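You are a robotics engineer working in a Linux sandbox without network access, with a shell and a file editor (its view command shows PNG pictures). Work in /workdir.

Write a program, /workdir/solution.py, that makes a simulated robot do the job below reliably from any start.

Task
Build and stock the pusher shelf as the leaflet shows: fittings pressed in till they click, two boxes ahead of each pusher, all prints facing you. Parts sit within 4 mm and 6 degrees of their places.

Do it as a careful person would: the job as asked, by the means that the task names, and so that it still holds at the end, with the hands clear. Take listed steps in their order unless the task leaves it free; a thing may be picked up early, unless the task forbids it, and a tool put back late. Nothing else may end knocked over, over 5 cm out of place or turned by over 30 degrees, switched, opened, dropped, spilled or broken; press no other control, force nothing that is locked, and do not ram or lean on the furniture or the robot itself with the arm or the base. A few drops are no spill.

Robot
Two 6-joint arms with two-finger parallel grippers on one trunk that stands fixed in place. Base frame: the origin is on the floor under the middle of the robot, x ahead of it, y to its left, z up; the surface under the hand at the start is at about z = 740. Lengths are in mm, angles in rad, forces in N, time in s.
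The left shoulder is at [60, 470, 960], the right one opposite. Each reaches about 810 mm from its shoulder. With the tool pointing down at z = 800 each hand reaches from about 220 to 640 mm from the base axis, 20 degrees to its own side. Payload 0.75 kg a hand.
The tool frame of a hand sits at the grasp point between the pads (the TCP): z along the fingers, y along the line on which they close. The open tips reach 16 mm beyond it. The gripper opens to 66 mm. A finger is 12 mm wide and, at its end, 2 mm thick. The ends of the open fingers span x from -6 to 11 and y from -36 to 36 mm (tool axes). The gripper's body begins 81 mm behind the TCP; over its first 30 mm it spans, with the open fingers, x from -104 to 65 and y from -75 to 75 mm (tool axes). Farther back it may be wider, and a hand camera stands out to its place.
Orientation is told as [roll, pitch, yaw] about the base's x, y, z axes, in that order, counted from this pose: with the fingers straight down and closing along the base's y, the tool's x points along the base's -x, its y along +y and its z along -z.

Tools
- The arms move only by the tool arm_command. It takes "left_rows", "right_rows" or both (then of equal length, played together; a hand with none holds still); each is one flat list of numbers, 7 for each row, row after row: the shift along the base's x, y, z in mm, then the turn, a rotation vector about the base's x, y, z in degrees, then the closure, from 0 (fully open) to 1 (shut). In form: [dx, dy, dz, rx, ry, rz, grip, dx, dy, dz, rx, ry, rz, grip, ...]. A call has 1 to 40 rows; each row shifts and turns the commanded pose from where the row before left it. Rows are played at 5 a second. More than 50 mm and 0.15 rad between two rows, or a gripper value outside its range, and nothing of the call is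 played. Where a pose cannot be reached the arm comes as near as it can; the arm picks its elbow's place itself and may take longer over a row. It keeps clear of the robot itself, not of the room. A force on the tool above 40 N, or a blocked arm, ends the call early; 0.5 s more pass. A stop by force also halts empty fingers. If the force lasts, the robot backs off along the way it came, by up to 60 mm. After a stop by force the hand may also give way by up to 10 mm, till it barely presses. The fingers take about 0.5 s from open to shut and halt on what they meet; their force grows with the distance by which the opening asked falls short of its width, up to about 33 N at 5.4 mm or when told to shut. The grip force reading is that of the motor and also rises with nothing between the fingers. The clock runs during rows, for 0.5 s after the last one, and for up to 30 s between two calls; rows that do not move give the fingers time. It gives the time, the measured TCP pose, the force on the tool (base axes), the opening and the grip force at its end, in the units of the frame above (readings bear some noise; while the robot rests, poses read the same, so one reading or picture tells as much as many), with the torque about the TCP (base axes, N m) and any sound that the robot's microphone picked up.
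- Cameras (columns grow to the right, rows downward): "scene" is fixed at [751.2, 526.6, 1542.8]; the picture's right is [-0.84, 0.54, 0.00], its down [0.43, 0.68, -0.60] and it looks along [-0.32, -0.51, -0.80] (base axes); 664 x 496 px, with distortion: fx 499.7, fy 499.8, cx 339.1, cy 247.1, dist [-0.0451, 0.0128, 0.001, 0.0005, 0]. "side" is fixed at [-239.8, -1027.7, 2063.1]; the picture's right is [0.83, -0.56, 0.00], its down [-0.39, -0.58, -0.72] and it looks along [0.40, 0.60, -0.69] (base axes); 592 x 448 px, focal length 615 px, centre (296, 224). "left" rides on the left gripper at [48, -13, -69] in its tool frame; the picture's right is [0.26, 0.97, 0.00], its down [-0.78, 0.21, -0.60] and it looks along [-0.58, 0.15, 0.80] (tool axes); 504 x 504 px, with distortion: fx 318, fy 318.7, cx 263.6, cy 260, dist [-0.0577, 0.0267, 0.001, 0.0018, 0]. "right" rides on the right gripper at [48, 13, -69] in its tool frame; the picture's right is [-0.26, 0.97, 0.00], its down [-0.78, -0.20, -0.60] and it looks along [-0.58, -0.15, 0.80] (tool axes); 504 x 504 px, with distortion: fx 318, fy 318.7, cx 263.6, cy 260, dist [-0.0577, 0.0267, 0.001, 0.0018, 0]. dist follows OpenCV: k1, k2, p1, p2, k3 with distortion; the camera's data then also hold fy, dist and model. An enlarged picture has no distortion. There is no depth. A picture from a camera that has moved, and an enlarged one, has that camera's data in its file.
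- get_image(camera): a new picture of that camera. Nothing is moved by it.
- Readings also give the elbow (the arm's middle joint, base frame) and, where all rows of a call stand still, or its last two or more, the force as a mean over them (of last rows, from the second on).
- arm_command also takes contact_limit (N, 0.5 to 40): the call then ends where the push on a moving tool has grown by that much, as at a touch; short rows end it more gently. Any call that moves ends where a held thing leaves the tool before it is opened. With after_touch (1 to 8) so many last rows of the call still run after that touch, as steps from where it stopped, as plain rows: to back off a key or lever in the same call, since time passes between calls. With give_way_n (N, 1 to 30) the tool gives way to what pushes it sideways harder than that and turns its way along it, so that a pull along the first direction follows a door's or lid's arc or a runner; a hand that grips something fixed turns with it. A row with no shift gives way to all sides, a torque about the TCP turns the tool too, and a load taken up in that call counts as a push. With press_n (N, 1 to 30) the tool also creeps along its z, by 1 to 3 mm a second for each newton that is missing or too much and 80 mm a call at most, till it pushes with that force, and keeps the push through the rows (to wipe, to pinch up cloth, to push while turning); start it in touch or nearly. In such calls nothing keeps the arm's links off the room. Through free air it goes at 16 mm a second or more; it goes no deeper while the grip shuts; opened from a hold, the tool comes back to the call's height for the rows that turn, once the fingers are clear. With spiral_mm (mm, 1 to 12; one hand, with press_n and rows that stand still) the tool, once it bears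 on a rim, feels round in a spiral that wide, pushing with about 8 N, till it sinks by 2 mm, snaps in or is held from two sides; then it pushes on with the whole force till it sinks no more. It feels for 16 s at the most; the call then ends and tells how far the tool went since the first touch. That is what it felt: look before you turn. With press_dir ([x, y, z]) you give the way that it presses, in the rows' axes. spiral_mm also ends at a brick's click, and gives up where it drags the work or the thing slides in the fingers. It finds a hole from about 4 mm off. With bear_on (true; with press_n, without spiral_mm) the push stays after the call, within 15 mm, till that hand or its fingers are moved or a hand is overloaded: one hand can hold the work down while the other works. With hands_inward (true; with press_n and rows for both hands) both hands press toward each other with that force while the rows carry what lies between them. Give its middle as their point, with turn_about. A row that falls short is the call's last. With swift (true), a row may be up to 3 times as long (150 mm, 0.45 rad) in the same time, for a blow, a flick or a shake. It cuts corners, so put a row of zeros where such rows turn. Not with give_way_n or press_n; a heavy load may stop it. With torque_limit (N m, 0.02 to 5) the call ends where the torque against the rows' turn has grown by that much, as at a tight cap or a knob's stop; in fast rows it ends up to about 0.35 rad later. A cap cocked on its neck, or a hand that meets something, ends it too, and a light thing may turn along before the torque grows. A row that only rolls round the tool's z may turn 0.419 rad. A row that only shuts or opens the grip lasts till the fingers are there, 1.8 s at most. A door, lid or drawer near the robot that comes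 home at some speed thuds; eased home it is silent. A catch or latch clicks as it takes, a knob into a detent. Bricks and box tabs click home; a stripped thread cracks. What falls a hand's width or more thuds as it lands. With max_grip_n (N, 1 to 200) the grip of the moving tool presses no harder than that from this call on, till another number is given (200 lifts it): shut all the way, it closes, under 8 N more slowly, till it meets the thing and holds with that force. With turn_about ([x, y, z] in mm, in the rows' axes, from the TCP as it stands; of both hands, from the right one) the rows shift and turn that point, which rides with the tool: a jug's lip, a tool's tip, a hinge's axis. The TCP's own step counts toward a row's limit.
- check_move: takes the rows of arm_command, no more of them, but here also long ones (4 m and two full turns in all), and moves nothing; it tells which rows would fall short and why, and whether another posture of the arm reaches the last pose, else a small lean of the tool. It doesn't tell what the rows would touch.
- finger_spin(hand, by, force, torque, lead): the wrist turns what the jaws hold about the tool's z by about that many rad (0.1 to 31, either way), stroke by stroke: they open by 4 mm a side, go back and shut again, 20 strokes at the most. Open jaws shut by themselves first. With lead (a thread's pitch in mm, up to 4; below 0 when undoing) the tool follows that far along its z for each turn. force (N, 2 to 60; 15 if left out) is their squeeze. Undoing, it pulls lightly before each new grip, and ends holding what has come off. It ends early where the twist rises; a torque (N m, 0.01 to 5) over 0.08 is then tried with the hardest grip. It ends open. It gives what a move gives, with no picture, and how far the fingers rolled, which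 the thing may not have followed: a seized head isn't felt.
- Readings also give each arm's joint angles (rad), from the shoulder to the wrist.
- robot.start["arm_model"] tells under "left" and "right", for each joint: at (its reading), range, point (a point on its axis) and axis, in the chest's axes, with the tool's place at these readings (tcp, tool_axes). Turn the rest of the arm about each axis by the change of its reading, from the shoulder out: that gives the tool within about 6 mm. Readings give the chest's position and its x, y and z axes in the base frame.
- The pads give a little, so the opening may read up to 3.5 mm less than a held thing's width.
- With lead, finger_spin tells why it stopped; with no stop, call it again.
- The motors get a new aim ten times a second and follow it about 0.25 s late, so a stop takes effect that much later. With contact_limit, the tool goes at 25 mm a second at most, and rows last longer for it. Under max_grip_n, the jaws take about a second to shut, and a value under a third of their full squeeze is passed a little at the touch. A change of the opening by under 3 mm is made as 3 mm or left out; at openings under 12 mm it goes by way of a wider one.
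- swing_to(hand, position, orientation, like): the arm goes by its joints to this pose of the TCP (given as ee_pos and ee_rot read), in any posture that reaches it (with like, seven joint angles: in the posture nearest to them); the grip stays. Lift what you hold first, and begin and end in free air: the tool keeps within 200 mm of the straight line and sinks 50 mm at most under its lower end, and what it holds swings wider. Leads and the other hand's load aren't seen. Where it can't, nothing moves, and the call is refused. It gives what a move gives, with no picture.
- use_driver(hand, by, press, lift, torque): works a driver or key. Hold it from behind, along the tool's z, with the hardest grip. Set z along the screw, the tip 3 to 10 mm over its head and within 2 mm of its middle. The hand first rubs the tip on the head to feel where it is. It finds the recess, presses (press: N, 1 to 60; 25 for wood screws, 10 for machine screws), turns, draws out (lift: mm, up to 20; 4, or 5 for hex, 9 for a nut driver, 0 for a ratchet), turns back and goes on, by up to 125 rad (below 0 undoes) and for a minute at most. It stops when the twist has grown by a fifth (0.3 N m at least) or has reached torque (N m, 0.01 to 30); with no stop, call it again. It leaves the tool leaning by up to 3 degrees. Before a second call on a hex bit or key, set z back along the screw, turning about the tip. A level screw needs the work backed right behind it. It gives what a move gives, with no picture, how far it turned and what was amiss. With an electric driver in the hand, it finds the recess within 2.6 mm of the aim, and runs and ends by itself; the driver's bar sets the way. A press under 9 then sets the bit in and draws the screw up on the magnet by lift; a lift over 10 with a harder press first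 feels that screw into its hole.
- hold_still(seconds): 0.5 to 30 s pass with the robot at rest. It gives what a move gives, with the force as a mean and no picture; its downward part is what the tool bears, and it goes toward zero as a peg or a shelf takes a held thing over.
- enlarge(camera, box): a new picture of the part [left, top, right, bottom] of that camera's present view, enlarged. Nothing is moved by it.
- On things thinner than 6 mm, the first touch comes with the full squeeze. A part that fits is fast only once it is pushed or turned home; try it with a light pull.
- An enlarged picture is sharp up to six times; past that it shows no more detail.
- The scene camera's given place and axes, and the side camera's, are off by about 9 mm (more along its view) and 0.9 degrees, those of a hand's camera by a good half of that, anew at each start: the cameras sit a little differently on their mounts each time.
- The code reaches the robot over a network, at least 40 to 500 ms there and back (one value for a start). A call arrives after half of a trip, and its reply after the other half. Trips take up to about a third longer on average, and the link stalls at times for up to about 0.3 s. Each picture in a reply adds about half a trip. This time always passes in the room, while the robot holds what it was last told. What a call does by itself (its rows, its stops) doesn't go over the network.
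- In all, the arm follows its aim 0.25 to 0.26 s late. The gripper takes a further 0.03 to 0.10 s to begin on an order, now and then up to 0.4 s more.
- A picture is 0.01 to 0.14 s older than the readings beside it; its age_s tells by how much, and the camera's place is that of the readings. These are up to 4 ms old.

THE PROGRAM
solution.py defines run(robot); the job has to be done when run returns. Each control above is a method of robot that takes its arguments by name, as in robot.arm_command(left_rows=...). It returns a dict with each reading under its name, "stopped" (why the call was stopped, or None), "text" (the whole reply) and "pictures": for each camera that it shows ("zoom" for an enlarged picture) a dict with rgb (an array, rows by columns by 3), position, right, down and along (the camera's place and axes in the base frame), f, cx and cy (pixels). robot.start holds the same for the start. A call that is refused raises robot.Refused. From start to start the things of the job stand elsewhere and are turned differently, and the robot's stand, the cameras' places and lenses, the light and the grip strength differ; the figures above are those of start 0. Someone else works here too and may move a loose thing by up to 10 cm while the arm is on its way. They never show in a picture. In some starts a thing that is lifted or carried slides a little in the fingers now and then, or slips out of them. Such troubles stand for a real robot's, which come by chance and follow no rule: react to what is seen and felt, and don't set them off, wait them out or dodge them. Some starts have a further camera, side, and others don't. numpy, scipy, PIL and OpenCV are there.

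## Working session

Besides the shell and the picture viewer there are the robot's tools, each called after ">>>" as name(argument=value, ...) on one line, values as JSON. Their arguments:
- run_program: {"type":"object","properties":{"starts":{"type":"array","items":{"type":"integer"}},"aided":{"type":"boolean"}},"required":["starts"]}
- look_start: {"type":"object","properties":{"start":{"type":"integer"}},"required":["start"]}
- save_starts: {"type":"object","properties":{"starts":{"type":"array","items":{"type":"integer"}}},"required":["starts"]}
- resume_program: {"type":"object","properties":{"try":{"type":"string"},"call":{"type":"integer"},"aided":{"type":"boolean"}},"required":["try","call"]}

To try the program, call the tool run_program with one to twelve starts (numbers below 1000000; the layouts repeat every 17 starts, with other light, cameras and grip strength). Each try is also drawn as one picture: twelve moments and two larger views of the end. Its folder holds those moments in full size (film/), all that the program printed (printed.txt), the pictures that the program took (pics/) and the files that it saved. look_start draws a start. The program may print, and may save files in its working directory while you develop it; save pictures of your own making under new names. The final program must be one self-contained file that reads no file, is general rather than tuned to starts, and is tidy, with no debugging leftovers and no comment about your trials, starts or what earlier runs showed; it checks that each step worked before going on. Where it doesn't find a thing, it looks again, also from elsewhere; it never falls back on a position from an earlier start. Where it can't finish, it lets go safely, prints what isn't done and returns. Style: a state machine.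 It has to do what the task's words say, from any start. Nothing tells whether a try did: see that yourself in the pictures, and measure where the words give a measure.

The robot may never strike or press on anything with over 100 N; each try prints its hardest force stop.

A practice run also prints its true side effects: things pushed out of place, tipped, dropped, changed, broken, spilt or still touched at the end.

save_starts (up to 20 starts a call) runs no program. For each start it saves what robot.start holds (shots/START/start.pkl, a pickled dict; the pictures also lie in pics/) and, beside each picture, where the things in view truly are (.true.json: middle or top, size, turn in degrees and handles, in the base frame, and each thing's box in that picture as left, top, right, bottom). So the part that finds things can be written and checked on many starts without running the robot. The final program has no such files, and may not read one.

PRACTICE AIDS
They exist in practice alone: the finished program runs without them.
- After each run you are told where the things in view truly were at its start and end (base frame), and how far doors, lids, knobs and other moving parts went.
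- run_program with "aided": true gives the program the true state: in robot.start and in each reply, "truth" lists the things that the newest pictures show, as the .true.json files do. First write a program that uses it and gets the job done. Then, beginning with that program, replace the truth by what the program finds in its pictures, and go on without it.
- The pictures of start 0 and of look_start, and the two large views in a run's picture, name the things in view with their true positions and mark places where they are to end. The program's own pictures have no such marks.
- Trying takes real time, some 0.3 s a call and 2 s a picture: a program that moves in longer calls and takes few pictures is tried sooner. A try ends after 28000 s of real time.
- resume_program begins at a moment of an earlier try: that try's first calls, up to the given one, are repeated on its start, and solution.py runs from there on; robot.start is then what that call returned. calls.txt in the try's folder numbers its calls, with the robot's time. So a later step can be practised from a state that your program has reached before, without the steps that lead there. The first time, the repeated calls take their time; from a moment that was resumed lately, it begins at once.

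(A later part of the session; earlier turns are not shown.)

```bash
cd /workdir; cat src/g_job.py | tail -n +301
```

```text
        """Puts the held thing on a free place, or back into the stand."""
        world, thing, (side, _, target) = self.world, self.plan.thing, self.plan.legs[0]
        arm = self.arms[side]
        slot = invert(world.stand.pose) @ target if thing.shape.hull.at(target).gap(world.stand.hull, 1) < 0 else None

        def goal(height):
            return shift(z=height) @ (target if slot is None else world.stand.pose @ slot) @ invert(arm.load.pose)

        self.hover(arm, goal(0), (40, 70, 100))
        if slot is not None:
            views = [self.eyes.look(arm)]
            self.eyes.measure(views, self.eyes.landmarks(views, world.stand), NEAR)
        arm.go_straight(goal(15))
        arm.home_in(goal(14), tolerance=2.5 if slot is None else 1.0)
        arm.go_straight(goal(-1), 6.0, free=False)
        if (arm.tool - goal(0))[Z, 3] > 5:
            arm.touch_down()
        if (arm.tool - goal(0))[Z, 3] > (12 if slot is None else 8) and self.retries < 5:
            raise Trouble(f"the {thing.kind} does not get down")
        arm.ease()
        arm.let_go(12)
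        thing.pose, thing.moves = shift(*(thing.pose - target)[:2, 3]) @ target, thing.moves + 1
        if slot is not None:
            thing.put_on(world.stand, slot)
        arm.rise(75)
        self.eyes.confirm([self.eyes.look(arm)], thing, afresh=True)
        return self.choose

    # -- states: building a part in

    def post(self, arm, thing, poses):
        """Puts an arm's camera where it sees, past the other arm, the foot of a thing that is about to take these poses."""
        world, other = self.world, self.arms[OTHER[arm.side]]
        corners = thing.shape.hull[:1].at(poses[-1]).corners()[0]
        points = corners[corners[:, Z].argsort()[:4]] + [0, 0, 14]
        tools = poses[[0, -1]] @ invert(thing.pose) @ other.tool
        bodies = join([arm_blocks(other.side, joints, other.width) for joints in solve_joints(other.side, tools)])
        arm.open_to(FULL_OPENING)
        outlook = OUTLOOKS.get(thing.kind, (-60, 35, 300)) if arm is self.helper else (35, 40, 290)
        outlook += world.random.uniform((-15, -3, -30), (15, 12, 30)) * (self.retries > 0)
        joints = world.viewpoint(arm, points.mean(0), *outlook, points=points, also=bodies)
        if joints is None:
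            raise Trouble(f"the place of the {thing.kind} cannot be watched")
        self.move(arm, joints)

    def watch(self, thing):
        middle = (thing.middle + thing.pose[:3, 3]) / 2
        return [self.eyes.look(arm, None if arm.load else middle) for arm in (self.builder, self.helper)]

    def sight(self, thing):
        """Measures a thing against the deck with both cameras; gives its pose in the deck's frame."""
        self.eyes.confirm(self.watch(thing), self.world.deck, thing)
        return self.world.on_deck(thing)

    def line_up(self, thing, pose, tolerance):
        """Brings the held thing to a pose over the deck, by sight, till looking again changes little."""
        arm, world = self.builder, self.world

        def is_near(first, second):
            return abs(difference(first, second) * [1, 1, 0.5, 40, 40, 70]).max() < tolerance

        def approach():
            goal = world.deck.pose @ pose @ invert(arm.load.pose)
            gap = difference(arm.tool, goal)
            if norm(gap[:3]) > 6 or norm(gap[3:5]) > 1.2 * DEG:
                arm.go_straight(shift(z=1) @ goal, 12.0)
            arm.home_in(goal, arm.load.pose[:3, 3], 0.9 * tolerance, 6, 0.4)

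        approach()
        for _ in range(3):
            expected, seen = world.on_deck(thing), self.sight(thing)
            if not is_near(seen, pose):
                approach()
            if is_near(seen, pose) or is_near(seen, expected):
                break

    def insert(self):
        """Brings the part over its seat, where the helper watches it; the clear fence shows only lower down."""
        thing, arm, deck = self.plan.thing, self.builder, self.world.deck
        ways = deck.pose @ self.way_in()
        self.hover(arm, ways[0] @ invert(arm.load.pose), (0, 25, 50, 80))
        self.post(self.helper, thing, ways)
        self.eyes.confirm(self.watch(thing), deck, *[thing] * (thing.kind != "fence"), afresh=True)
        self.presses = 0
        return self.stock if thing.kind in BOX_LOOKS else self.fit_in

    def way_in(self):
        return way_in(self.plan.step) @ invert(self.plan.step.seat) @ self.plan.legs[0].target

    def fit_in(self):
        """Lowers a fitting into its pocket and presses it.

        If it stays on the rim, the hand feels for the way in, or lines it up anew, a little toward its lower end.
        """
        thing, step, target, arm, deck = self.plan.thing, self.plan.step, self.plan.legs[0].target, self.builder, self.world.deck
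        _, low, home = self.way_in()
        clicks, depth = self.link.clicks, (home - low)[:3, 3]
        half = thing.shape.length * thing.shape.hull.halves[0] * (thing.kind != "flag")
        for attempt in range(4):
            if attempt % 2 and thing.kind not in ("fence", "strip"):
                arm.feel_in(10)
            else:
                if attempt:
                    arm.rise(max((low - self.world.on_deck(thing))[Z, 3], 0) + 3)
                self.line_up(thing, low, 0.9)
                arm.go_straight(shift(*deck.pose[:3, :3] @ depth) @ arm.tool, 3.0, free=False)
            arm.press(PRESS_HELD[thing.kind], arm.load.pose[:3, 3])
            arm.ease()
            if self.link.clicks > clicks:
                self.release(target)
                return self.step_done
            seen = self.sight(thing)
            ends = apply(seen, [-half, half])
            heights = ends[:, Z] - step.seat[Z, 3]
            if (heights.mean() if thing.kind == "track" else heights.max()) < ENTERED[thing.kind] and norm((seen - target)[:2, 3]) < 4.5:
                self.release(between(seen, target, 2)[1])
                return self.press_home if thing.kind in CLICKING else self.check
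            if np.ptp(heights) > 2:
                low = shift(*1.5 * unit(ends[heights.argmin()] - ends[heights.argmax()])[:2]) @ low
        raise Trouble(f"the {step.name} does not go in")

    def release(self, seat):
        """Lets go of a fitting and draws back; the leaning strip is first nudged upright, so that it drops home."""
        thing, arm, deck = self.plan.thing, self.builder, self.world.deck
        arm.let_go(5)
        thing.put_on(deck, seat)
        if thing.kind == "strip":
            arm.go_straight(shift(*3 * deck.pose[:3, Y]) @ arm.tool, 4.0, free=False)
        arm.go_straight(arm.tool @ shift(z=-25), 10.0)
        arm.rise(40)

    def stock(self):
        """Pushes the pusher back with the box, and lowers the box behind the fence; if it lands on a divider, tries beside."""
        thing, arm, world = self.plan.thing, self.builder, self.world
        high, back, down = self.way_in()
        ahead = [box for box in world.built if box.kind == thing.kind]

        def reaches(pose):
            arm.go_straight(world.deck.pose @ pose @ invert(arm.load.pose), 6.0, free=False)
            return world.on_deck(thing)[Z, 3] < pose[Z, 3] + 6

        self.line_up(thing, high, 2.0)
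        reaches(back)
        for box in ahead:
            box.put_on(world.deck, shift(y=33) @ self.plan.step.seat)
        for aside in shift(x=np.array([0, 2.5, -2.5, 0])):
            self.line_up(thing, aside @ back, 1.5)
            if reaches(aside @ shift(z=-20) @ back) and reaches(aside @ down):
                arm.let_go(16)
                thing.put_on(world.deck, self.plan.step.seat)
                for box in ahead:
                    box.put_on(world.deck, shift(y=28) @ self.plan.step.seat)
                arm.rise(45)
                return self.press_home if ahead else self.check
            arm.rise(max(back[Z, 3] - world.on_deck(thing)[Z, 3], 1))
        raise Trouble(f"the {self.plan.step.name} does not go down")

    def press_home(self):
        """Presses a part down with the shut fingertips, on its higher side, and draws it toward its seat."""
        thing, target, arm, deck = self.plan.thing, self.plan.legs[0].target, self.builder, self.world.deck
        self.presses += 1
        top = 10 if thing.kind == "track" else thing.shape.hull.corners()[..., Z].max()
        halves = thing.shape.hull.halves[0, :2]
        along, most = np.eye(3)[halves.argmax()], min(0.4 * halves.max(), 28)
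        asides = (np.clip(400 * thing.seat[Z, :3] @ along, -most, most), 0, most, -most)
        grips = (self.world.touch(BUILDER, thing, aside * along + [0, 0, top]) for aside in asides)
        grip = next((grip for grip in grips if grip.merit > UNFIT / 2), None)
        if grip is None:
            raise Trouble(f"the {thing.kind} cannot be reached to press it")
        arm.open_to(0)
        self.hover(arm, thing.pose @ grip.pose, (35, 60, 90))
        arm.go_straight(shift(z=16) @ thing.pose @ grip.pose, 12.0)
        arm.home_in(shift(z=15) @ thing.pose @ grip.pose, tolerance=1.5, tries=2)
        clicks = self.link.clicks
        arm.go_straight(thing.pose @ grip.pose, 5.0, free=False)
        astray = (apply(deck.pose @ target @ grip.pose, TIP) - apply(thing.pose @ grip.pose, TIP))[:2]
        if norm(astray) > 3:
            arm.push(4)
            arm.haul(shift(*astray) @ arm.tool)
        arm.press(PRESS_FREE[thing.kind])
        arm.ease()
        arm.rise(60)
        thing.put_on(deck, between(thing.seat, target, 2)[1])
        return self.step_done if self.link.clicks > clicks else self.check

    def check(self):
        """Looks at a part that was let go without a click: it is in its seat, is pressed again or is taken up anew."""
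        thing, target = self.plan.thing, self.plan.legs[0].target
        for arm in (self.builder, self.helper):
            self.post(arm, thing, thing.pose[None])
        error = abs(difference(target, self.sight(thing)))
        off, askew = error[:2].max(), norm(error[3:]) / DEG - self.presses
        if thing.kind in BOX_LOOKS:
            is_home = off < 6 and error[Z] < 2.5 and askew < 3
        elif thing.kind in CLICKING:
            is_home = off < 3.8 and error[Z] < 0.7 and askew < 3 and self.presses > 1
        else:
            is_home = off < 3.8 and error[Z] < 2.5 and askew < 5.5
        if is_home:
            return self.step_done
        if off < 9 and askew < 20 and self.presses < 3:
            return self.press_home
        if self.retries < 2:
            self.retries += 1
            thing.put_on(self.world.deck, between(thing.seat, target, 2)[1])
            return self.check
        print(f"The {self.plan.step.name} is not in its seat.")
        self.troubles += 1
        thing.base = None
        return self.choose

    def step_done(self):
        if self.plan.thing.kind in CLICKING:
            self.plan.thing.put_on(self.world.deck, self.plan.legs[0].target)
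        self.todo.remove(self.plan.step)
        print(f"The {self.plan.step.name} is in.")
        return self.choose

    # -- states: after a trouble, and at the end

    def forget(self, thing):
        """Strikes a part whose place is in doubt off the list; the search begins where it was last."""
        self.focus = thing.middle[:2]
        thing.moves += thing.base is self.world.stand
        if thing is not self.world.deck and (thing.base is not self.world.stand or thing.moves > 1):
            self.world.things.remove(thing)

    def recover(self):
        """Draws the hands back.  A held part is tried again, and then put down; one left at its seat is checked."""
        world = self.world
        for arm in self.arms.values():
            if not arm.holding:
                arm.let_go(10)
        for arm in sorted(self.arms.values(), key=lambda arm: arm.holding):
            near = join([thing.hull for thing in world.things if world.holders.get(thing) is not arm]) + TABLE_TOP
            if arm.blocks().gap(near, 25) < 25:
                arm.back_off()
        if world.stand is None:
            return self.calibrate if self.troubles < 4 else self.report
        for thing, arm in world.holders.items():
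            self.retries += 1
            if self.retries > 3 or self.troubles >= self.TROUBLES:
                self.plan = world.plan_put_down(arm)
            return self.review if self.retries == 2 else self.next_leg()
        if self.plan:
            thing, step = self.plan.thing, self.plan.step
            if step and len(self.plan.legs) == 1 and norm((world.on_deck(thing) - step.seat)[:3, 3]) < 40 and self.retries < 5:
                self.retries += 1
                thing.put_on(world.deck, between(world.on_deck(thing), self.plan.legs[0].target, 2)[1])
                return self.check
            self.forget(thing)
        self.plan = None
        return self.search if self.troubles < self.TROUBLES else self.park

    def review(self):
        """While one hand holds a part, the other looks whether the deck has been moved."""
        world, holder = self.world, self.arms[self.plan.legs[0].side]
        self.send_home(holder)
        self.eyes.audit(self.tour(self.varied(CLOSE_VIEWS), world.deck.pose[:2, 3]))
        if self.plan.step and not world.deck_is_placed():
            self.plan = world.plan_put_down(holder)
        return self.next_leg()

    def give_up(self):
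        """Lowers what is still held till it rests on something, and lets go."""
        for thing, arm in self.world.holders.items():
            arm.send([(0, 0, -10, 0, 0, 0)] * int((thing.hull.corners()[..., Z].min() - TABLE) / 10 + 2), contact_limit=6)
            arm.let_go(12)
            arm.back_off()
        return self.report

    def park(self):
        for arm in self.arms.values():
            self.send_home(arm)
        return self.report

    def report(self):
        print("Not done: " + ", ".join(step.name for step in self.todo) if self.todo else "The shelf is built and stocked.")
        return None


def run(robot):
    Job(robot).run()
```

```bash
cd /workdir; cat src/b_shapes.py
```

```text
# ------------------------------------------------------------------------------------------------ blocks

class Blocks:
    """Rectangular blocks: the poses of their middles, their half sizes and their looks."""

    def __init__(self, poses, halves, looks):
        self.poses, self.halves, self.looks = poses, halves, looks

    def __add__(self, other):
        return Blocks(np.concatenate([self.poses, other.poses], -3), np.concatenate([self.halves, other.halves]),
                      np.concatenate([self.looks, other.looks]))

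    def __getitem__(self, chosen):
        return Blocks(self.poses[..., chosen, :, :], self.halves[chosen], self.looks[chosen])

    def at(self, pose):
        return Blocks(pose[..., None, :, :] @ self.poses, self.halves, self.looks)

    def grown(self, margin):
        return Blocks(self.poses, self.halves + margin, self.looks)

    def corners(self):
        signs = np.array(list(itertools.product((-1, 1), repeat=3)))
        return apply(self.poses[:, None], signs * self.halves[:, None])

    def gap(self, others, limit):
        """For each pose in the stack, the least distance to the other blocks (at most the limit)."""
        stack = self.poses.shape[:-3]
        mine = self.poses.reshape((int(np.prod(stack)),) + self.poses.shape[-3:])
        reach, span = (abs(poses[..., :3, :3]) @ halves[..., None] for poses, halves in
                       ((mine, self.halves), (others.poses, others.halves)))
        near = True
        for axis in (X, Y, Z):
            near = near & (abs(mine[..., axis, 3:] - others.poses[:, axis, 3]) < reach[..., axis, :] + span[:, axis, 0] + limit)
        case, i, j = np.nonzero(near)
        relative = invert(mine[case, i]) @ others.poses[j]
        axes = np.swapaxes(relative[:, :3, :3], 1, 2)
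        crossed = np.cross(np.eye(3)[:, None], axes[:, None]).reshape(-1, 9, 3)
        tests = np.concatenate([np.broadcast_to(np.eye(3), axes.shape), axes, unit(crossed)], 1)
        apart = (abs(tests @ relative[:, :3, 3:]) - abs(tests) @ self.halves[i, :, None]
                 - abs(tests @ relative[:, :3, :3]) @ others.halves[j, :, None])[..., 0]
        gaps = np.full(len(mine), float(limit))
        np.minimum.at(gaps, case, np.where(norm(tests) > 0.5, apart, -np.inf).max(1))
        return gaps.reshape(stack)

    def trace(self, eye, rays):
        """For each ray from the eye, the distance to the first opaque block and the colour seen."""
        rotations = self.poses[:, :3, :3]
        origins = ((eye - self.poses[:, :3, 3])[:, None] @ rotations)
        slopes = 1 / (rays @ rotations + 1e-12)
        middle, half = -origins * slopes, self.halves[:, None] * abs(slopes)
        entries = middle - half
        depths = entries.max(-1)
        depths[(depths > (middle + half).min(-1)) | (depths < 0)] = 1e5
        opacity = self.looks[:, 3:]
        block, ray = np.where(opacity == 1, depths, 2e5).argmin(0), np.arange(len(rays))
        face = entries[block, ray].argmax(-1)
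        normals = -rotations[block, :, face] * np.sign(slopes[block, ray, face])[:, None]
        colours = self.looks[block, :3] * (0.68 + normals @ [0.02, 0.01, 0.32])[:, None]
        for clear in np.flatnonzero(opacity < 1):
            colours += (depths[clear] < depths[block, ray])[:, None] * opacity[clear] * (self.looks[clear, :3] - colours)
        return depths[block, ray], colours


def blocks(look, *extents):
    """Blocks of one look (red, green and blue beside the table's grey, and opacity) from x, y and z ranges."""
    ranges = np.array(extents, float).reshape(-1, 3, 2)
    return Blocks(make_pose(np.eye(3), ranges.mean(-1)), np.diff(ranges)[..., 0] / 2, np.tile(look, (len(ranges), 1)))


def join(parts):
    return sum(parts, NOTHING)


BLACK, GREY, WHITE = (0.31, 0.29, 0.27, 1), (1.1, 1.08, 1.08, 1), (1.4, 1.38, 1.36, 1)
CLEAR, CREAM, WOOD, YELLOW = (0.62, 0.74, 0.73, 0.3), (1.27, 1.2, 1.12, 1), (1.32, 1.07, 0.77, 1), (1.5, 1.3, 0.3, 1)
BOX_LOOKS = {"teal": (0.5, 1.03, 1.01, 1), "purple": (0.9, 0.63, 1.11, 1), "orange": (1.5, 0.92, 0.5, 1)}
NOTHING = blocks(BLACK)
TABLE_TOP = blocks((0.93, 0.93, 0.93, 1), (0, 2000, -2000, 2000, TABLE - 100, TABLE))
ROBOT_PLATE = blocks(BLACK, (-200, 190, -800, 800, TABLE, 840))


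# ------------------------------------------------------------------------------------------------- robot

FINGER = join([blocks(BLACK, (-1.4 - 0.36 * end, 8.2 + 0.28 * end, *sorted((0, side * (2 + 0.36 * start))),
                              -end / np.cos(slant), -start / np.cos(slant))).at(shift(y=1 - side, z=TIP[Z]) @ turn(X, slant))
               for start, end in ((0, 10), (10, 26), (26, 48)) for side, slant in ((1, 4 * DEG), (-1, 25 * DEG))])
FINGER += blocks(BLACK, (-23, 30, 4, 25, -80, -32))
HAND = blocks(BLACK, (-24, 34, -75, 75, -112, -79), (42, 74, -40, 40, -100, -55), (-108, -20, -32, 32, -150, -95),
              (-36, 50, -48, 48, -215, -100))
LIMBS = (blocks(BLACK, (-35, 80, -35, 35, 0, 335)), blocks(BLACK, (-32, 32, -40, 40, -35, 320)))


def fingers(opening):
    """Both fingers in the tool frame."""
    finger = FINGER.at(shift(y=max(opening, 0) / 2))
    return finger + finger.at(np.diag([1.0, -1.0, 1.0, 1.0]))


def arm_blocks(side, joints, opening):
    upper, fore, _, tool = link_poses(side, joints)
    return (fingers(opening) + HAND).at(tool) + LIMBS[0].at(upper) + LIMBS[1].at(fore)


# ------------------------------------------------------------------------------------------------ things

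TRACK_X, DIVIDER_X = (-70.2, -14.1, 42.0), (-98.2, -42.1, 14.0, 70.0)
DECK_TOP, POCKET_FLOOR, POCKET_Y = 16.0, 11.0, 8.1


def deck_blocks():
    edges = sorted([x + side * 15.65 for x in TRACK_X for side in (-1, 1)]
                   + [x + side * 7.55 for x in DIVIDER_X for side in (-1, 1)] + [-114, 114])
    ribs = [(left, right, -62.8, 79, 11, 16) for left, right in zip(edges[::2], edges[1::2])]
    return blocks(BLACK, *ribs, (-114, 114, -88.5, 88.5, 0, 5), (-114, 114, -66.9, 88.5, 5, 11),
                  (-114, 114, 79, 88.5, 11, 16), (-114, 114, -66.9, -62.8, 11, 16),
                  (-105, 77, -78.8, -71.5, 5, 16), (-114, 114, -88.5, -82.6, 5, 16), (-114, -105, -82.6, -66.9, 5, 16),
                  (77, 90.5, -82.6, -66.9, 5, 16), (105.5, 114, -82.6, -66.9, 5, 16),
                  (90.5, 105.5, -82.6, -79.8, 5, 16), (90.5, 105.5, -69.2, -66.9, 5, 16))


class Shape:
    """What a kind of thing looks like, what room it takes and how it can lie on the table."""

    def __init__(self, parts, hue, tips=(), hull=None, slides=None):
        self.parts, self.hue, self.hull = parts, hue, hull or parts
        self.rests = [self.grounded(tip) for tip in (np.eye(4), *tips)]
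        axes, signs = np.eye(3), np.array(list(itertools.product((-1, 1), repeat=2)))
        self.length = axes[parts.halves[0].argmax()]
        self.slides = np.array([(0, 0, 0), *(slides or (-13 * self.length, 13 * self.length))])
        across = np.array([a * axes[(k + 1) % 3] + b * axes[(k + 2) % 3] for k in range(3) for a, b in signs])
        along = np.repeat(axes, 4, 0)
        self.ends = [apply(parts.poses[:, None], (across + side * along) * parts.halves[:, None]).reshape(-1, 3)
                     for side in (-1, 1)]

    def grounded(self, tip):
        """The shape tipped, with its middle over the origin and its lowest point on the table."""
        corners = self.hull.at(tip).corners().reshape(-1, 3)
        middle = (corners.min(0) + corners.max(0)) / 2 * (not np.allclose(tip, np.eye(4)))
        return shift(-middle[X], -middle[Y], -corners[:, Z].min()) @ tip

    def pieces(self, length):
        """The edges of the blocks, cut into pieces of about this length."""
        start, end = self.ends
        counts = np.round(norm(end - start) / length + 0.1).astype(int)
        edge = np.repeat(np.arange(len(counts)), counts)
        index = np.arange(len(edge)) - (np.cumsum(counts) - counts)[edge]
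        step = (end - start)[edge] / counts[edge, None]
        return start[edge] + index[:, None] * step, start[edge] + (index[:, None] + 1) * step


def tipped(axis, *angles):
    return [turn(axis, angle * DEG) for angle in angles]


STRIP = blocks(WHITE, (-90, 90, -1.5, 1.5, 0, 36))
BOX, BOX_ROUNDING = (-24, 24, -14, 14, 0, 82), 0.4
SHAPES = {
    "deck": Shape(deck_blocks(), "dark", hull=blocks(BLACK, (-114, 114, -88.5, 88.5, 0, DECK_TOP)),
                  slides=[(x, 0, 0) for x in (-56, -28, -14, 14, 28, 56)] + [(0, -13, 0), (0, 13, 0)]),
    "slab": Shape(blocks(BLACK, (-114, 114, -88.5, 88.5, 0, DECK_TOP)), "dark"),
    "leaflet": Shape(blocks(WHITE, (-210, 210, 0, 2, 0, 305)).at(turn(X, -32 * DEG)), "pale"),
    "stand": Shape(blocks(WOOD, (-130, 130, -35, 35, 0, 15)), "wood"),
    "track": Shape(blocks(GREY, (-15, 15, -70, 70, 0, 9), (-15, 15, 62, 70, 9, 21))
                   + blocks(WHITE, (-13, 13, -67, -63.5, 9, 61.5), (-13, 13, -63.5, -43.5, 9, 13.5),
                            (-6, 6, -58, -48, 13.5, 26))
                   + blocks(CREAM, (-4, 4, -43.5, 62, 9, 9.4)), "pale", tipped(Y, 90, -90)),
    "divider": Shape(blocks(WHITE, (-7, 7, -70, 70, 0, 5)) + blocks(CLEAR, (-1.2, 1.2, -70, 70, 5, 44)), "pale",
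                     tipped(Y, 98.4)),
    "fence": Shape(blocks(CLEAR, (-90, 90, -2, 2, 0, 55)), "pale", tipped(X, 90)),
    "strip": Shape(STRIP + join([blocks(look, (x - 26.2, x + 26.2, -1.52, -1.48, 22.7, 34))
                                 for x, look in zip((-56.1, 0, 56.1), BOX_LOOKS.values())]), "pale", tipped(X, 90, -90), hull=STRIP),
    "flag": Shape(blocks(GREY, (-7, 7, -5, 5, 0, 26)) + blocks(YELLOW, (-19.5, 19.5, -1, 1, 26, 86)), "yellow",
                  tipped(X, 93.5, -93.5)),
    **{hue: Shape(blocks(look, BOX).grown(-BOX_ROUNDING), hue, tipped(X, 90, -90) + tipped(Y, 90, -90), hull=blocks(look, BOX))
       for hue, look in BOX_LOOKS.items()},
}


class Thing:
    """A thing on the table, in a hand, or in a seat on a base: the stand or the deck."""

    def __init__(self, kind, pose):
        self.kind, self.shape, self.pose = kind, SHAPES[kind], pose
        self.base = self.seat = None
        self.moves = 0

    def put_on(self, base, seat):
        """From now on the thing goes along with the deck or the stand."""
        self.base, self.seat, self.pose = base, seat, base.pose @ seat

    @property
    def parts(self):
        return self.shape.parts.at(self.pose)

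    @property
    def hull(self):
        return self.shape.hull.at(self.pose)

    @property
    def middle(self):
        return self.hull.corners().mean((0, 1))

    def outline(self, view, scene):
        """The pieces of its edges that the view shows, and the step in colour to expect across each."""
        eye = view.pose[:3, 3]
        distance = norm(self.middle - eye)
        start, end = self.shape.pieces(np.clip(12 * distance / view.focal[0], 3, 14))
        first, last = apply(self.pose, start) - eye, apply(self.pose, end) - eye
        middle = (first + last) / 2
        shown = view.shows(first + eye) & view.shows(last + eye) & (norm(np.cross(unit(first), unit(last))) * view.focal[0] > 2)
        if not shown.any():
            return start[shown], end[shown], start[shown]
        aside, middle = 0.35 * unit(np.cross(last, first))[shown], middle[shown]
        offsets = scene.poses[:, :3, 3] - eye
        in_the_way = norm(np.cross(offsets[:, None], unit(middle))).min(1) < norm(scene.halves) + 1
        depths, colours = scene[in_the_way].trace(eye, unit(np.concatenate([middle - aside, middle + aside])))
        depths, colours = depths.reshape(2, -1), colours.reshape(2, -1, 3)
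        step = (colours[1] - colours[0]) / colours.mean((0, 2))[:, None]
        seen = (depths.min(0) > norm(middle) - 2.5) & ((norm(step) > 0.005) | (abs(depths[1] - depths[0]) > 3))
        return start[shown][seen], end[shown][seen], step[seen]


# -------------------------------------------------------------------------------------------------- grips

Grip = namedtuple("Grip", "pose width opening merit")
DOWN = (0, 0, -1)


def pinches(across, width, tips, toward=DOWN, play=16, merit=0.0, flush=False):
    """Grips that close along an axis of a thing, with the fingertips at these places, at several leans.

    In a flush grip it is the lower corner of the tips that keeps its depth as the tool leans.
    """
    poses, merits = [], []
    for (*tip, worth), lean, flip in itertools.product(tips, np.arange(-45, 46, 7.5) * DEG, (1, -1)):
        closing = flip * np.eye(3)[across]
        place = np.array(tip) - flush * 4.8 * abs(np.sin(lean)) * np.array(toward)
        poses.append(make_pose(np.column_stack([np.cross(closing, toward), closing, toward]), place)
                     @ turn(Y, lean) @ shift(*-TIP))
        merits.append(merit + worth - flush * 4 * abs(lean))
    return Grip(np.array(poses), width, min(width + play, FULL_OPENING), np.array(merits))


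def from_both_faces(across, width, face, depth, tips, **options):
    """Flush grips for a thing that lies on either of two opposite faces."""
    return [pinches(across, width, [np.array(tip) + side * depth * np.eye(4)[face] for tip in tips],
                    tuple(side * np.eye(3)[face]), flush=True, **options) for side in (1, -1)]


def along_x(z, *places):
    return [(x, 0, z, -abs(x) / 14) for x in places]


def along_y(z, *places):
    return [(0, y, z, -abs(y) / 14) for y in places]


GRIPS = {
    "deck": [pinches(across, width, [(x, y, 11.8, -np.hypot(x, y) / 12) for x in xs for y in ys], play=11, flush=True)
             for across, width, xs, ys in ((X, 41, TRACK_X, (-40, -20, 0, 25, 50)), (X, 36.5, [95.8], (-20, 5, 30)),
                                           (X, 8.2, [-109.9], (-20, 5, 30)), (Y, 25.7, TRACK_X, [-75.6]), (Y, 9.5, TRACK_X, [83.8]))],
    "track": [pinches(X, 30, along_y(5.2, -15, 0, 15, 30), flush=True), pinches(Y, 3.5, [(0, -65.2, 47, 0)], merit=-8),
              *from_both_faces(Y, 3.5, X, 0, [(0, -65.2, 40, -8)])],
    "divider": [pinches(X, 2.4, along_y(30, -50, -25, -12, 0, 12, 25, 50)),
                *from_both_faces(Z, 44, X, 7.5, along_y(22, -50, -35, 0, 35, 50))],
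    "fence": [pinches(Y, 4, along_x(41, -80, -56, 0, 56, 80)),
              *from_both_faces(Z, 55, Y, 2.5, along_x(27.5, -65, -40, 0, 40, 65))],
    "strip": [pinches(Y, 3, along_x(27, -75, -50, -25, 0, 25, 50, 75), play=13),
              *from_both_faces(Z, 36, Y, 2, along_x(18, -65, -40, 0, 40, 65))],
    "flag": [pinches(Y, 10, [(0, 0, 15, 0)], flush=True), pinches(Y, 2, [(0, 0, 70, 0)], merit=-4),
             *from_both_faces(X, 14, Y, 3, [(0, 0, 8, 0)])],
    **dict.fromkeys(BOX_LOOKS, [pinches(Y, 28, [(0, 0, 65, 0)], flush=True), pinches(X, 48, [(0, 0, 60, 0)], merit=-2),
                                *from_both_faces(X, 48, Y, 2, [(0, 0, z, -2) for z in (18, 41, 64)]),
                                *from_both_faces(Y, 28, X, -4, [(0, 0, z, -2) for z in (18, 41, 64)])]),
}


# -------------------------------------------------------------------------------------------- the leaflet

Step = namedtuple("Step", "stage name kind seat")
LANES = ("left", "middle", "right")
STEPS = [
    *(Step(1, f"{lane} track", "track", shift(x, POCKET_Y, POCKET_FLOOR)) for lane, x in zip(LANES, TRACK_X)),
    *(Step(2, f"divider {n}", "divider", shift(x, POCKET_Y, POCKET_FLOOR)) for n, x in enumerate(DIVIDER_X, 1)),
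    Step(3, "fence", "fence", shift(-14, -69.2, 5)),
    *(Step(4 + 2 * lane + row, f"{('first', 'second')[row]} {hue} box", hue, shift(TRACK_X[lane], -53.2, 20.2))
      for lane, hue in enumerate(BOX_LOOKS) for row in (0, 1)),
    Step(10, "price strip", "strip", shift(-14, -80.7, 5.5)),
    Step(11, "flag", "flag", shift(98, -74.5, 6.5)),
]
IN_STAND = {"fence": shift(-30, 20, 4), "strip": shift(-30, -20, 6), "flag": shift(112, 0, 4)}
REVERSIBLE, CLICKING = ("divider",), ("track", "divider", "fence", "flag")


def way_in(step):
    """The part's poses on the deck, from where it waits to where it is let go.

    The strip leans forward, so that the rear finger clears the fence and the boxes.
    """
    if step.kind in BOX_LOOKS:
        second = step.name.startswith("second")
        return np.array([shift(step.seat[X, 3], y, z) for y, z in
                         ((-92 if second else -84, 66), (-48, 66), (-49, 39 if second else 21))])
    rim = DECK_TOP - step.seat[Z, 3]
    if step.kind == "strip":
        return np.array([shift(0, y, z) @ step.seat @ turn(X, 14 * DEG) for y, z in ((-2, 60), (-2, rim + 3), (0, 0))])
    return np.array([shift(z=z) @ step.seat for z in ({"track": 24, "flag": 30}.get(step.kind, 52), rim + 3, 0)])
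```

```bash
cd /workdir; cat src/c_vision.py
```

```text
# ------------------------------------------------------------------------------------------------ vision

def sample(image, pixels):
    """An image's values at a grid of pixels."""
    return cv2.remap(image, pixels.astype(np.float32), None, cv2.INTER_LINEAR, borderMode=cv2.BORDER_REPLICATE).astype(np.float32)


class View:
    """A picture of a hand camera, with the camera's pose and the pixels that the fingers leave free."""

    FINGER_HULLS = ([(x, y, 16) for x in (-2, 8.5) for y in (0, 2)] + [(x, y, -32) for x in (-19, 18) for y in (3.5, 23)],
                    [(x, y, z) for x, z in ((18, -30), (-19, -32), (25, -38), (27, -48), (-22, -50)) for y in (4, 25)])

    def __init__(self, picture, arm):
        self.side, self.joints = arm.side, arm.joints - arm.offsets
        self.pose = arm.tool @ arm.mount
        self.image = np.ascontiguousarray(picture["rgb"], np.uint8)
        self.focal = np.array([picture["f"], picture.get("fy", picture["f"])])
        self.centre = np.array([picture["cx"], picture["cy"]])
        self.distortion = picture.get("dist")
        hidden = np.zeros(self.image.shape[:2], np.uint8)
        for side, hull in itertools.product((1, -1), self.FINGER_HULLS):
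            corners = apply(invert(arm.mount), (np.array(hull) + [0, arm.width / 2, 0]) * [1, side, 1])
            pixels = corners[:, :2] / np.maximum(corners[:, 2:], 6) * self.focal + self.centre
            cv2.fillConvexPoly(hidden, cv2.convexHull(pixels.astype(np.int32)), 1)
        self.free = np.pad(1 - cv2.dilate(hidden, np.ones((5, 5), np.uint8))[1:-1, 1:-1], 1)
        self.others = NOTHING

    def without(self, things):
        """The same view with the pixels of these things blanked out."""
        view = copy.copy(self)
        view.free = self.free.copy()
        for corners in (corners for thing in things for corners in thing.hull.grown(1.5).corners()):
            if apply(invert(self.pose), corners)[:, Z].min() > 20:
                cv2.fillConvexPoly(view.free, cv2.convexHull(self.project(corners).astype(np.int32)), 0)
        return view

    def pixels(self, points):
        """Where points of the camera's frame appear."""
        flat = points[..., :2] / np.maximum(points[..., 2:], 1.0)
        if self.distortion is not None:
            k1, k2, p1, p2 = self.distortion[:4]
            x, y = flat[..., :1], flat[..., 1:]
            r = np.minimum(x * x + y * y, 2.0)
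            flat = flat * (1 + k1 * r + k2 * r * r) + np.concatenate(
                [2 * p1 * x * y + p2 * (r + 2 * x * x), p1 * (r + 2 * y * y) + 2 * p2 * x * y], -1)
        return flat * self.focal + self.centre

    def project(self, points):
        return self.pixels(apply(invert(self.pose), points))

    def rays(self, pixels):
        """The directions in which pixels look."""
        points = np.column_stack([(pixels - self.centre) / self.focal, np.ones(len(pixels))])
        points[:, :2] += (pixels - self.pixels(points)) / self.focal
        return unit(points @ self.pose[:3, :3].T)

    def shows(self, points):
        pixels = np.round(self.project(points)).astype(int)
        inside = np.clip(pixels, 3, np.array(self.free.shape[::-1]) - 4)
        ahead = (points - self.pose[:3, 3]) @ self.pose[:3, Z] > 20
        return ahead & (inside == pixels).all(-1) & (self.free[inside[..., 1], inside[..., 0]] > 0)

    def colours(self, points):
        """The colours at a grid of points."""
        return sample(self.image, self.project(points))

    def edges_near(self, start, end, step, reach):
        """For each piece of an outline: its normal, and the offsets and strengths of the best edges along it."""
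        normal = unit((end - start)[:, ::-1] * [1, -1])
        offsets = np.arange(-int(reach) - 4, int(reach) + 5)
        along = start[:, None] + np.linspace(0.05, 0.95, 7)[:, None] * (end - start)[:, None]
        grid = (along[:, :, None] + offsets[:, None] * normal[:, None, None]).reshape(len(start), -1, 2)
        profile, free = (sample(image, grid).reshape(len(start), 7, len(offsets), -1) for image in (self.image, self.free))
        profile = profile.mean(1)
        slope = gaussian_filter1d(profile, 1.0, axis=1, order=1) / (profile.mean(2, keepdims=True) + 20)
        signed = np.maximum((slope * unit(step)[:, None]).sum(-1), 0)
        strength = np.where(norm(step)[:, None] > 0.24, signed, norm(slope)) / np.sqrt(3)
        before, here, after = strength[:, 3:-5], strength[:, 4:-4], strength[:, 5:-3]
        clear = free.min(1)[..., 0] > 0
        peaks = np.where((here > before) & (here >= after) & clear[:, 2:-6] & clear[:, 6:-2], here, 0)
        best = np.arange(len(start))[:, None], np.argsort(-peaks, 1)[:, :4]
        between_pixels = 0.5 * (before - after) / np.minimum(before - 2 * here + after, -1e-9)
        return normal, offsets[4:-4][best[1]] + between_pixels[best].clip(-0.5, 0.5), peaks[best]


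Match = namedtuple("Match", "support extent")


def best_change(values, slopes, offsets, belief, blur, weights, reach, starts):
    """The change of the values that lays most pieces on edges, sought from several random starts.

    Each piece moves along its normal by its slopes; the edges near it lie at the offsets.
    """
    unity = np.eye(len(values))
    scatter = np.linalg.inv(unity + slopes.T @ slopes * (2 * len(values) / len(slopes) / reach ** 2))
    changes = np.random.default_rng(0).multivariate_normal(0 * values, scatter, starts) * (np.arange(starts) > 1)[:, None]
    for widths in np.geomspace(reach / np.resize([2, 7, 4], starts), reach / 7, 7):
        errors, sigma = offsets - (changes @ slopes.T)[..., None], np.maximum(widths[:, None], blur)
        shares = belief * np.exp(-0.5 * (errors / sigma[..., None]) ** 2)
        totals = shares.sum(-1) + 0.1
        merits = np.log(totals) @ weights - ((values + changes) ** 2).sum(1)
        pull = 0.5 * weights / totals / sigma ** 2
        information = (slopes.T * (pull * (totals - 0.1))[:, None]) @ slopes + unity
        changes += np.linalg.solve(information, ((pull * (shares * errors).sum(-1)) @ slopes - values - changes)[..., None])[..., 0]
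    return changes[merits.argmax()]


def fit(views, things, place, spread, reaches, around=(), faint=0.015, initial=0.0, thorough=False):
    """Fits the outlines of things to the edges in the views.

    place(values) sets the poses of things and views; spread tells how far from zero each value may be.
    A thorough fit tries many starts, and asks of an edge that it be about as strong as expected.
    The match gives, for each view and thing, the share of the outline that lies on edges, and its extent.
    """
    spread = np.array(spread, float)
    values = initial / spread
    for reach in reaches:
        place(values * spread)
        scene = join([thing.parts for thing in (*things, *around)]) + TABLE_TOP
        pairs = [(i, j, *thing.outline(view, scene + view.others)) for i, view in enumerate(views)
                 for j, thing in enumerate(things)]
        pairs = [pair for pair in pairs if len(pair[2])]
        support, extent = np.zeros((2, len(views), len(things)))
        if not pairs:
            return Match(support, extent)

        middles = [(start + end) / 2 for _, _, start, end, _ in pairs]

        def seen_at(trial):
            place(trial * spread)
            cameras = [invert(view.pose) for view in views]
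            return [apply(cameras[i] @ things[j].pose, points) for (i, j, *_), points in zip(pairs, middles)]

        nudged = [seen_at(values + 1e-3 * nudge) for nudge in np.eye(len(values))]
        found = []
        for k, ((i, j, start, end, step), points) in enumerate(zip(pairs, seen_at(values))):
            normal, offsets, strengths = views[i].edges_near(*views[i].project(apply(things[j].pose, [start, end])), step, reach)
            moved = views[i].pixels(np.array([trial[k] for trial in nudged])) - views[i].pixels(points)
            blur = np.hypot(0.6, 0.3 * views[i].focal[0] / points[:, Z])
            found.append(((moved * normal).sum(-1).T / 1e-3, offsets, strengths, blur, norm(step), np.full(len(step), i * len(things) + j)))
        slopes, offsets, strengths, blur, contrast, owner = map(np.concatenate, zip(*found))
        weights = np.minimum(0.25 + contrast, 1)
        belief, strict = (strengths ** 2 / (strengths ** 2 + least ** 2) for least in (faint, np.maximum(faint, 0.12 * contrast[:, None])))
        change = best_change(values, slopes, offsets, strict if thorough else belief, blur, weights, reach, 48 if thorough else 1)
        values += change
    place(values * spread)
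    errors = offsets - (slopes @ change)[:, None]
    on_edge = (belief * np.exp(-0.5 * (errors / (1.5 * blur[:, None])) ** 2)).max(1)
    np.add.at(support.ravel(), owner, weights * on_edge)
    np.add.at(extent.ravel(), owner, weights)
    return Match(support, extent)


def share(match, index=0):
    """How much of a thing's outline lies on edges; a short outline counts for less."""
    return match.support[:, index].sum() / (match.extent[:, index].sum() + 3)


def hues(image):
    """For each name of a colour, where the picture has it."""
    brightness = image.max(-1)
    greys = (image.min(-1) > 0.8 * brightness) & (brightness > 70) & (brightness < 250)
    grey = np.median(image[greys], 0) if greys.sum() > 500 else np.full(3, 180.0)
    hue, saturation, value = cv2.split(cv2.cvtColor((image / grey).astype(np.float32), cv2.COLOR_RGB2HSV))
    lit, warm = value > 0.3, (hue > 5) & (hue < 50)
    return {"dark": (value < 0.5) & (saturation < 0.3), "pale": (value > 0.5) & (saturation < 0.22),
            "wood": lit & warm & (hue > 22) & (saturation > 0.2) & (saturation < 0.62),
            "yellow": lit & (hue > 42) & (hue < 70) & (saturation > 0.5),
            "orange": lit & warm & (hue < 34) & (saturation > 0.52),
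            "teal": lit & (hue > 155) & (hue < 205) & (saturation > 0.3),
            "purple": lit & (hue > 245) & (hue < 305) & (saturation > 0.28)}


class Chart:
    """Views laid flat over a part of the table, at any height, to search them for shapes."""

    CELL, STOREY = 2.5, 4.5
    Eye = namedtuple("Eye", "pose focal shows")

    def __init__(self, views, low, high):
        self.views, self.layers = views, {}
        self.x, self.y = np.meshgrid(*(np.arange(a, b, self.CELL) for a, b in zip(low, high)))

    @staticmethod
    def edges(colours):
        """The edges in a picture, each as twice its angle in a complex number."""
        flat = np.log(colours + 20)
        flat -= cv2.GaussianBlur(flat, (0, 0), 2)
        slope = cv2.Sobel(flat, -1, 1, 0, scale=1 / 8) + 1j * cv2.Sobel(flat, -1, 0, 1, scale=1 / 8)
        power = (abs(slope) ** 2).sum(-1)
        return (slope ** 2).sum(-1) / (power + cv2.GaussianBlur(power, (0, 0), 1.5) + 0.02 ** 2)

    def layer(self, level, hue=None):
        """The mean over the views, at the height of a storey, of the edges or of where a hue is."""
        if (level, hue) not in self.layers:
            points = np.dstack([self.x, self.y, np.full_like(self.x, TABLE + level * self.STOREY)])
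            sums, total = 0, 0.1
            for view in self.views:
                rays = points - view.pose[:3, 3]
                weight = view.shows(points) * abs(rays[..., Z]) * 300.0 ** 2 / norm(rays) ** 3
                values = sample(hues(view.image)[hue].astype(np.float32), view.project(points)) if hue else self.edges(view.colours(points))
                sums, total = sums + weight * values, total + weight
            self.layers[level, hue] = (sums / total).astype(np.float32 if hue else np.complex64)
        return self.layers[level, hue]

    def stencil(self, thing):
        """The level edges of a thing that show from above: their middles, directions and weights."""
        found = []
        for x, y in itertools.product((-140, 140), repeat=2):
            eye = self.Eye(shift(x, y, TABLE + 400), [900.0], lambda points: np.ones(len(points), bool))
            start, end, step = thing.outline(eye, thing.parts + TABLE_TOP)
            start, end = apply(thing.pose, start), apply(thing.pose, end)
            level = abs(unit(end - start)[:, Z]) < 0.3
            found.append(((start + end)[level] / 2, np.where(abs(unit(end - start)[level, Y]) > 0.7, 1, -1),
                          np.minimum(0.25 + norm(step[level]), 1)))
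        return map(np.concatenate, zip(*found))

    def search(self, kind, rest, count):
        """The likeliest poses of a kind of thing that lies in a given way."""
        thing = Thing(kind, shift(z=TABLE) @ rest)
        points, signs, weights = self.stencil(thing)
        levels = np.round((points[:, Z] - TABLE) / self.STOREY).astype(int)
        radius = int(norm(points[:, :2]).max() / self.CELL) + 2
        yaws = np.linspace(0, 2 * np.pi, 4 * min(radius, 26), endpoint=False)
        best, best_yaw = np.zeros((2,) + self.x.shape, np.float32)
        for yaw in yaws:
            score = 0
            for level in (level for level in set(levels) if weights[levels == level].sum() > 0.06 * weights.sum()):
                here = levels == level
                cells = np.round(apply(turn(Z, yaw), points[here]) / self.CELL).astype(int) + radius
                kernel = np.zeros((2 * radius + 1,) * 2, np.float32)
                np.add.at(kernel, (cells[:, Y], cells[:, X]), (signs * weights)[here] / weights.sum())
                aligned = (self.layer(level) * np.complex64(np.exp(-2j * yaw))).real
                score = score + cv2.filter2D(np.ascontiguousarray(aligned), -1, kernel, borderType=cv2.BORDER_CONSTANT)
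            best_yaw[score > best] = yaw
            best = np.maximum(best, score)
        height = 0.8 * (points[:, Z].max() - TABLE) if kind in BOX_LOOKS else 9
        best *= np.clip(2 * cv2.blur(self.layer(round(height / self.STOREY), thing.shape.hue), (radius // 3,) * 2), 0, 1)
        rows, columns = np.nonzero((best == cv2.dilate(best, np.ones((7, 7)))) & (best > 0.04))
        return [on_table(self.x[cell], self.y[cell], best_yaw[cell]) @ rest
                for cell in sorted(zip(rows, columns), key=lambda cell: -best[cell])[:count]]


def slid(pose, values):
    """A pose shifted along the table and turned about the upright through its origin."""
    return make_pose(turn(Z, values[2])[:3, :3] @ pose[:3, :3], pose[:3, 3] + [*values[:2], 0])


def settle(views, thing, around=(), reaches=(7, 4, 3)):
    """Slides a thing on the table until it fits the views, each of which may be a little off."""
    start, cameras = thing.pose, np.array([view.pose for view in views]).reshape(-1, 4, 4)

    def place(values):
        thing.pose = slid(start, values[:3])
        for view, pose in zip(views, cameras @ shift(*values[3:].reshape(-1, 3).T)):
            view.pose = pose

    match = fit(views, [thing], place, [6, 6, 0.12] + [0.7] * 3 * len(views), reaches, around)
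    for view, pose in zip(views, cameras):
        view.pose = pose
    return match


class FingerEdges:
    """The outline of the fingers near their tips, which shows where the hand's camera sits."""

    parts, pose = NOTHING, np.eye(4)

    def __init__(self, widths):
        self.widths = widths

    def outline(self, view, scene):
        found = []
        for side in (1, -1):
            front, back, outer, front_root, back_root = (
                np.array([[8.2, 0, 16], [-1.4, -0.1, 16], [8.2, 2, 16], [14.1, 14.2, -13], [-14.6, 3.35, -21]])
                + [0, self.widths[view] / 2, 0]) * [1, side, 1]
            for start, end, marks in ((outer, front_root, np.linspace(0.05, 1, 6)), (back_root, back, np.linspace(0, 0.95, 6)),
                                      (back, front, np.linspace(0.15, 0.85, 4))):
                points = start + marks[:, None] * (end - start)
                found.append((points[:-1], points[1:], np.full((len(marks) - 1, 3), float(side))))
        return [np.concatenate(column) for column in zip(*found)]


def moved_mount(mount, values):
    """A camera's mount shifted, and turned about the fingertips."""
    return shift(*TIP) @ twist(values) @ shift(*-TIP) @ mount


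def calibrate_mount(arm, widths):
    """Finds the camera's place on the hand from views of the fingers at several widths."""
    nominal = arm.mount

    def place(values):
        arm.mount = moved_mount(nominal, values)
        for view in widths:
            view.pose, view.free[:] = arm.mount, 1

    return fit(list(widths), [FingerEdges(widths)], place, [4, 4, 4, 0.006, 0.006, 0.006], (50, 30, 20, 10, 6, 3, 3), faint=0.05)


def calibration(arms, views, things, leeway):
    """The unknowns of a calibration: the things, the joints' offsets and what is left of the cameras' error."""
    offsets = np.array([arm.offsets for arm in arms.values()])
    mounts, starts = [arm.mount for arm in arms.values()], [thing.pose for thing in things]
    owners = np.array([list(arms).index(view.side) for view in views])
    joints = np.array([view.joints for view in views])
    spread = np.concatenate([np.tile(np.array([25, 25, 0.08]) * leeway, len(things)),
                             np.tile([0.03 * leeway] * 6 + [0.2] * 3 + [0.006] * 3, len(arms)),
                             np.tile([0.5] * 3 + [0.002] * 3, len(views))])

    def place(values):
        slides, errors, own = np.split(values, np.cumsum([3 * len(things), 12 * len(arms)]))
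        for thing, start, slide in zip(things, starts, slides.reshape(-1, 3)):
            thing.pose = slid(start, slide)
        cameras = np.zeros((len(views), 4, 4))
        for k, (arm, error) in enumerate(zip(arms.values(), errors.reshape(-1, 12))):
            arm.offsets, arm.mount = offsets[k] + error[:6], moved_mount(mounts[k], error[6:])
            cameras[owners == k] = tool_pose(arm.side, joints[owners == k] + arm.offsets) @ arm.mount
        for view, pose in zip(views, cameras @ twist(own.reshape(-1, 6))):
            view.pose = pose

    return place, spread


def sight_deck(views):
    """Where the deck seems to be in each view that shows it; the views need not be calibrated."""
    sightings = {}
    for view in (view for view in views if view.shows(np.array([[540.0, 0.0, TABLE]]))[0]):
        least = 0.55
        for pose, quarter in itertools.product(Chart([view], (330, -300), (800, 320)).search("slab", np.eye(4), 2), (0, 1)):
            start = pose @ turn(Z, quarter * np.pi / 2)
            slab = Thing("slab", start)

            def place(values):
                slab.pose = start @ twist(values)

            found = share(fit([view], [slab], place, [25, 25, 20, 0.05, 0.05, 0.05], (30, 20, 12, 8, 5, 3), faint=0.05))
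            if found > least and view.shows(slab.hull.corners()[0, 1::2]).sum() > 2:
                least, sightings[view] = found, slab.pose
    return sightings


def calibrate_on_deck(arms, sightings):
    """Calibrates the joints, given where the deck seems to be in each of several views; gives the deck."""
    poses = np.array(list(sightings.values()))
    askew = yaw_of(poses)[:, None] - yaw_of(poses)
    apart = norm(poses[:, None, :2, 3] - poses[:, :2, 3]) + 150 * abs(np.sin(askew))
    middle = apart.sum(1).argmin()
    slab = Thing("slab", on_table(*poses[middle, :2, 3], yaw_of(poses[middle])))
    corners = slab.shape.hull.corners()[0, 1::2]
    seen = {view: view.project(apply(pose @ turn(Z, np.pi * (np.cos(angle) < 0)), corners))
            for view, pose, angle, off in zip(sightings, poses, askew[middle], apart[middle]) if off < 130}
    views = list(seen)
    place, spread = calibration(arms, views, [slab], 1.0)

    def errors(values, scale):
        place(values * spread)
        misses = np.array([(view.project(apply(slab.pose, corners)) - pixels).ravel() / 2 for view, pixels in seen.items()])
        return np.concatenate([values, (misses / np.hypot(1, norm(misses) / scale)[:, None]).ravel()])

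    values = np.zeros(len(spread))
    for scale in (25, 10, 5):
        values = least_squares(errors, values, args=[scale], max_nfev=6).x
    place(values * spread)
    fit(views, [slab], *calibration(arms, views, [slab], 0.7), (12, 8, 5), faint=0.05)
    decks = [Thing("deck", slab.pose @ turn(Z, flip)) for flip in (0, np.pi)]
    return max(decks, key=lambda deck: share(settle(views, deck, reaches=(3, 3))))


def best_views(views, thing, count=4):
    """The views that show most of a thing, from nearest."""
    corners = thing.hull.corners().reshape(-1, 3)
    merit = np.array([view.shows(corners).mean() ** 2 / norm(corners.mean(0) - view.pose[:3, 3]) for view in views])
    return [views[i] for i in np.argsort(-merit)[:count] if merit[i] > 0]


def likeness(views, thing):
    """How well the light and dark of a thing, and the green tint of a clear one, agree with the views."""
    sums, tints = np.zeros(3), []
    for view in views:
        corners = view.project(thing.hull.corners().reshape(-1, 3))
        cell = max(1.0, 1.5 * view.focal[0] / norm(thing.pose[:3, 3] - view.pose[:3, 3]))
        low = np.maximum(corners.min(0) - 8 * cell, 0)
        high = np.maximum(np.minimum(corners.max(0) + 8 * cell, view.free.shape[::-1]), low + 2 * cell)
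        pixels = np.dstack(np.meshgrid(*(np.arange(a, b, cell) for a, b in zip(low, high))))
        _, drawn = (thing.parts + TABLE_TOP).trace(view.pose[:3, 3], view.rays(pixels.reshape(-1, 2)))
        seen, free = sample(view.image, pixels), sample(view.free, pixels)
        inside = np.zeros_like(free)
        cv2.fillConvexPoly(inside, cv2.convexHull(((corners - low) / cell).astype(np.int32)), 1)
        inside = cv2.dilate(inside, np.ones((7, 7))) * cv2.erode(free, np.ones((5, 5))) > 0
        drawn, seen = np.log(drawn.reshape(seen.shape)), np.log(seen + 20)
        tinted, greenness = (drawn @ [-2, 1, 1] > 0.03) & (thing.parts.looks[-1, 3] < 1), seen @ [-2, 1, 1]
        if min((inside & tinted).sum(), (inside & ~tinted).sum()) > 100:
            tints.append(np.median(greenness[inside & tinted]) - np.median(greenness[inside & ~tinted]))
        drawn, seen = (np.tanh(8 * (cv2.GaussianBlur(image, (0, 0), 0.8) - cv2.GaussianBlur(image, (0, 0), 3)))[inside]
                       for image in (drawn, seen))
        sums += [(drawn * seen).sum(), (drawn * drawn).sum(), (seen * seen).sum()]
    return sums[0] / np.sqrt((sums[1] + 5) * (sums[2] + 5)) + 8 * np.clip(tints or 0, -0.05, 0.05).mean()


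def merit_of(views, thing, reaches=(7, 4, 3)):
    """Fits a thing to its best views, and tells how likely it is to be there."""
    views = best_views(views, thing)
    return share(settle(views, thing, reaches=reaches)) * (0.5 + likeness(views, thing))


def turned_about(thing):
    """The same thing the other way round, with its main block in the same place."""
    pivot = shift(*thing.parts.poses[0, :3, 3])
    return Thing(thing.kind, pivot @ turn(Z, np.pi) @ invert(pivot) @ thing.pose)


def candidates(chart, kind, rests, count):
    """Fitted guesses at where things of a kind lie, each with its merit."""
    things = [Thing(kind, pose) for rest in rests for pose in chart.search(kind, rest, count)]
    if kind not in (*BOX_LOOKS, "stand"):
        things += [turned_about(thing) for thing in things]
    return [(merit_of(chart.views, thing), thing) for thing in things]


def polished(views, thing):
    """The best fit among the poses that a long thing is easily mistaken in."""
    rivals = [Thing(thing.kind, thing.pose @ shift(*(slide * thing.shape.length))) for slide in (0, -10, 10, -22, 22)]
    best = max(rivals, key=lambda rival: merit_of(views, rival))
    return max((best, turned_about(best)), key=lambda rival: merit_of(views, rival))


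def read_prints(views, box, around):
    """Turns the pose of a box so that the jar is upright on its front; tells how sure that is."""
    x, z = np.meshgrid(np.arange(-21, 22, 2.0), np.arange(3, 80, 2.0))
    prints = {-1: (abs(x) < 12) & (z > 35) & (z < 64), 1: (abs(x) < 15) & (z > 6) & (z < 34)}
    scene = join([thing.parts for thing in (box, *around)])
    poses = [box.pose @ shift(z=41) @ flip @ shift(z=-41) for flip in (np.eye(4), *(turn(k, np.pi) for k in (X, Y, Z)))]
    scores = 0.25 * np.array([pose[Z, Z] > 0.9 for pose in poses])
    for view, (k, pose), face in itertools.product(views, enumerate(poses), prints):
        points = apply(pose, np.dstack([x, np.full_like(x, 14.0 * face), z]))
        rays = (points - view.pose[:3, 3]).reshape(-1, 3)
        facing = -face * unit(rays.mean(0)) @ pose[:3, Y]
        if facing > 0.15:
            seen = view.shows(points).ravel() & ((scene + view.others).trace(view.pose[:3, 3], unit(rays))[0] > norm(rays) - 2)
            if seen.mean() > 0.6:
                whiteness = view.colours(points).min(-1).ravel()[seen]
                agreement = np.nan_to_num(np.corrcoef(whiteness, prints[face].ravel()[seen])[0, 1])
                scores[k] += agreement * seen.mean() ** 2 * min(1.0, 700 * facing / norm(rays.mean(0)))
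    box.pose = poses[scores.argmax()]
    return scores.max() - np.sort(scores)[-2]
```

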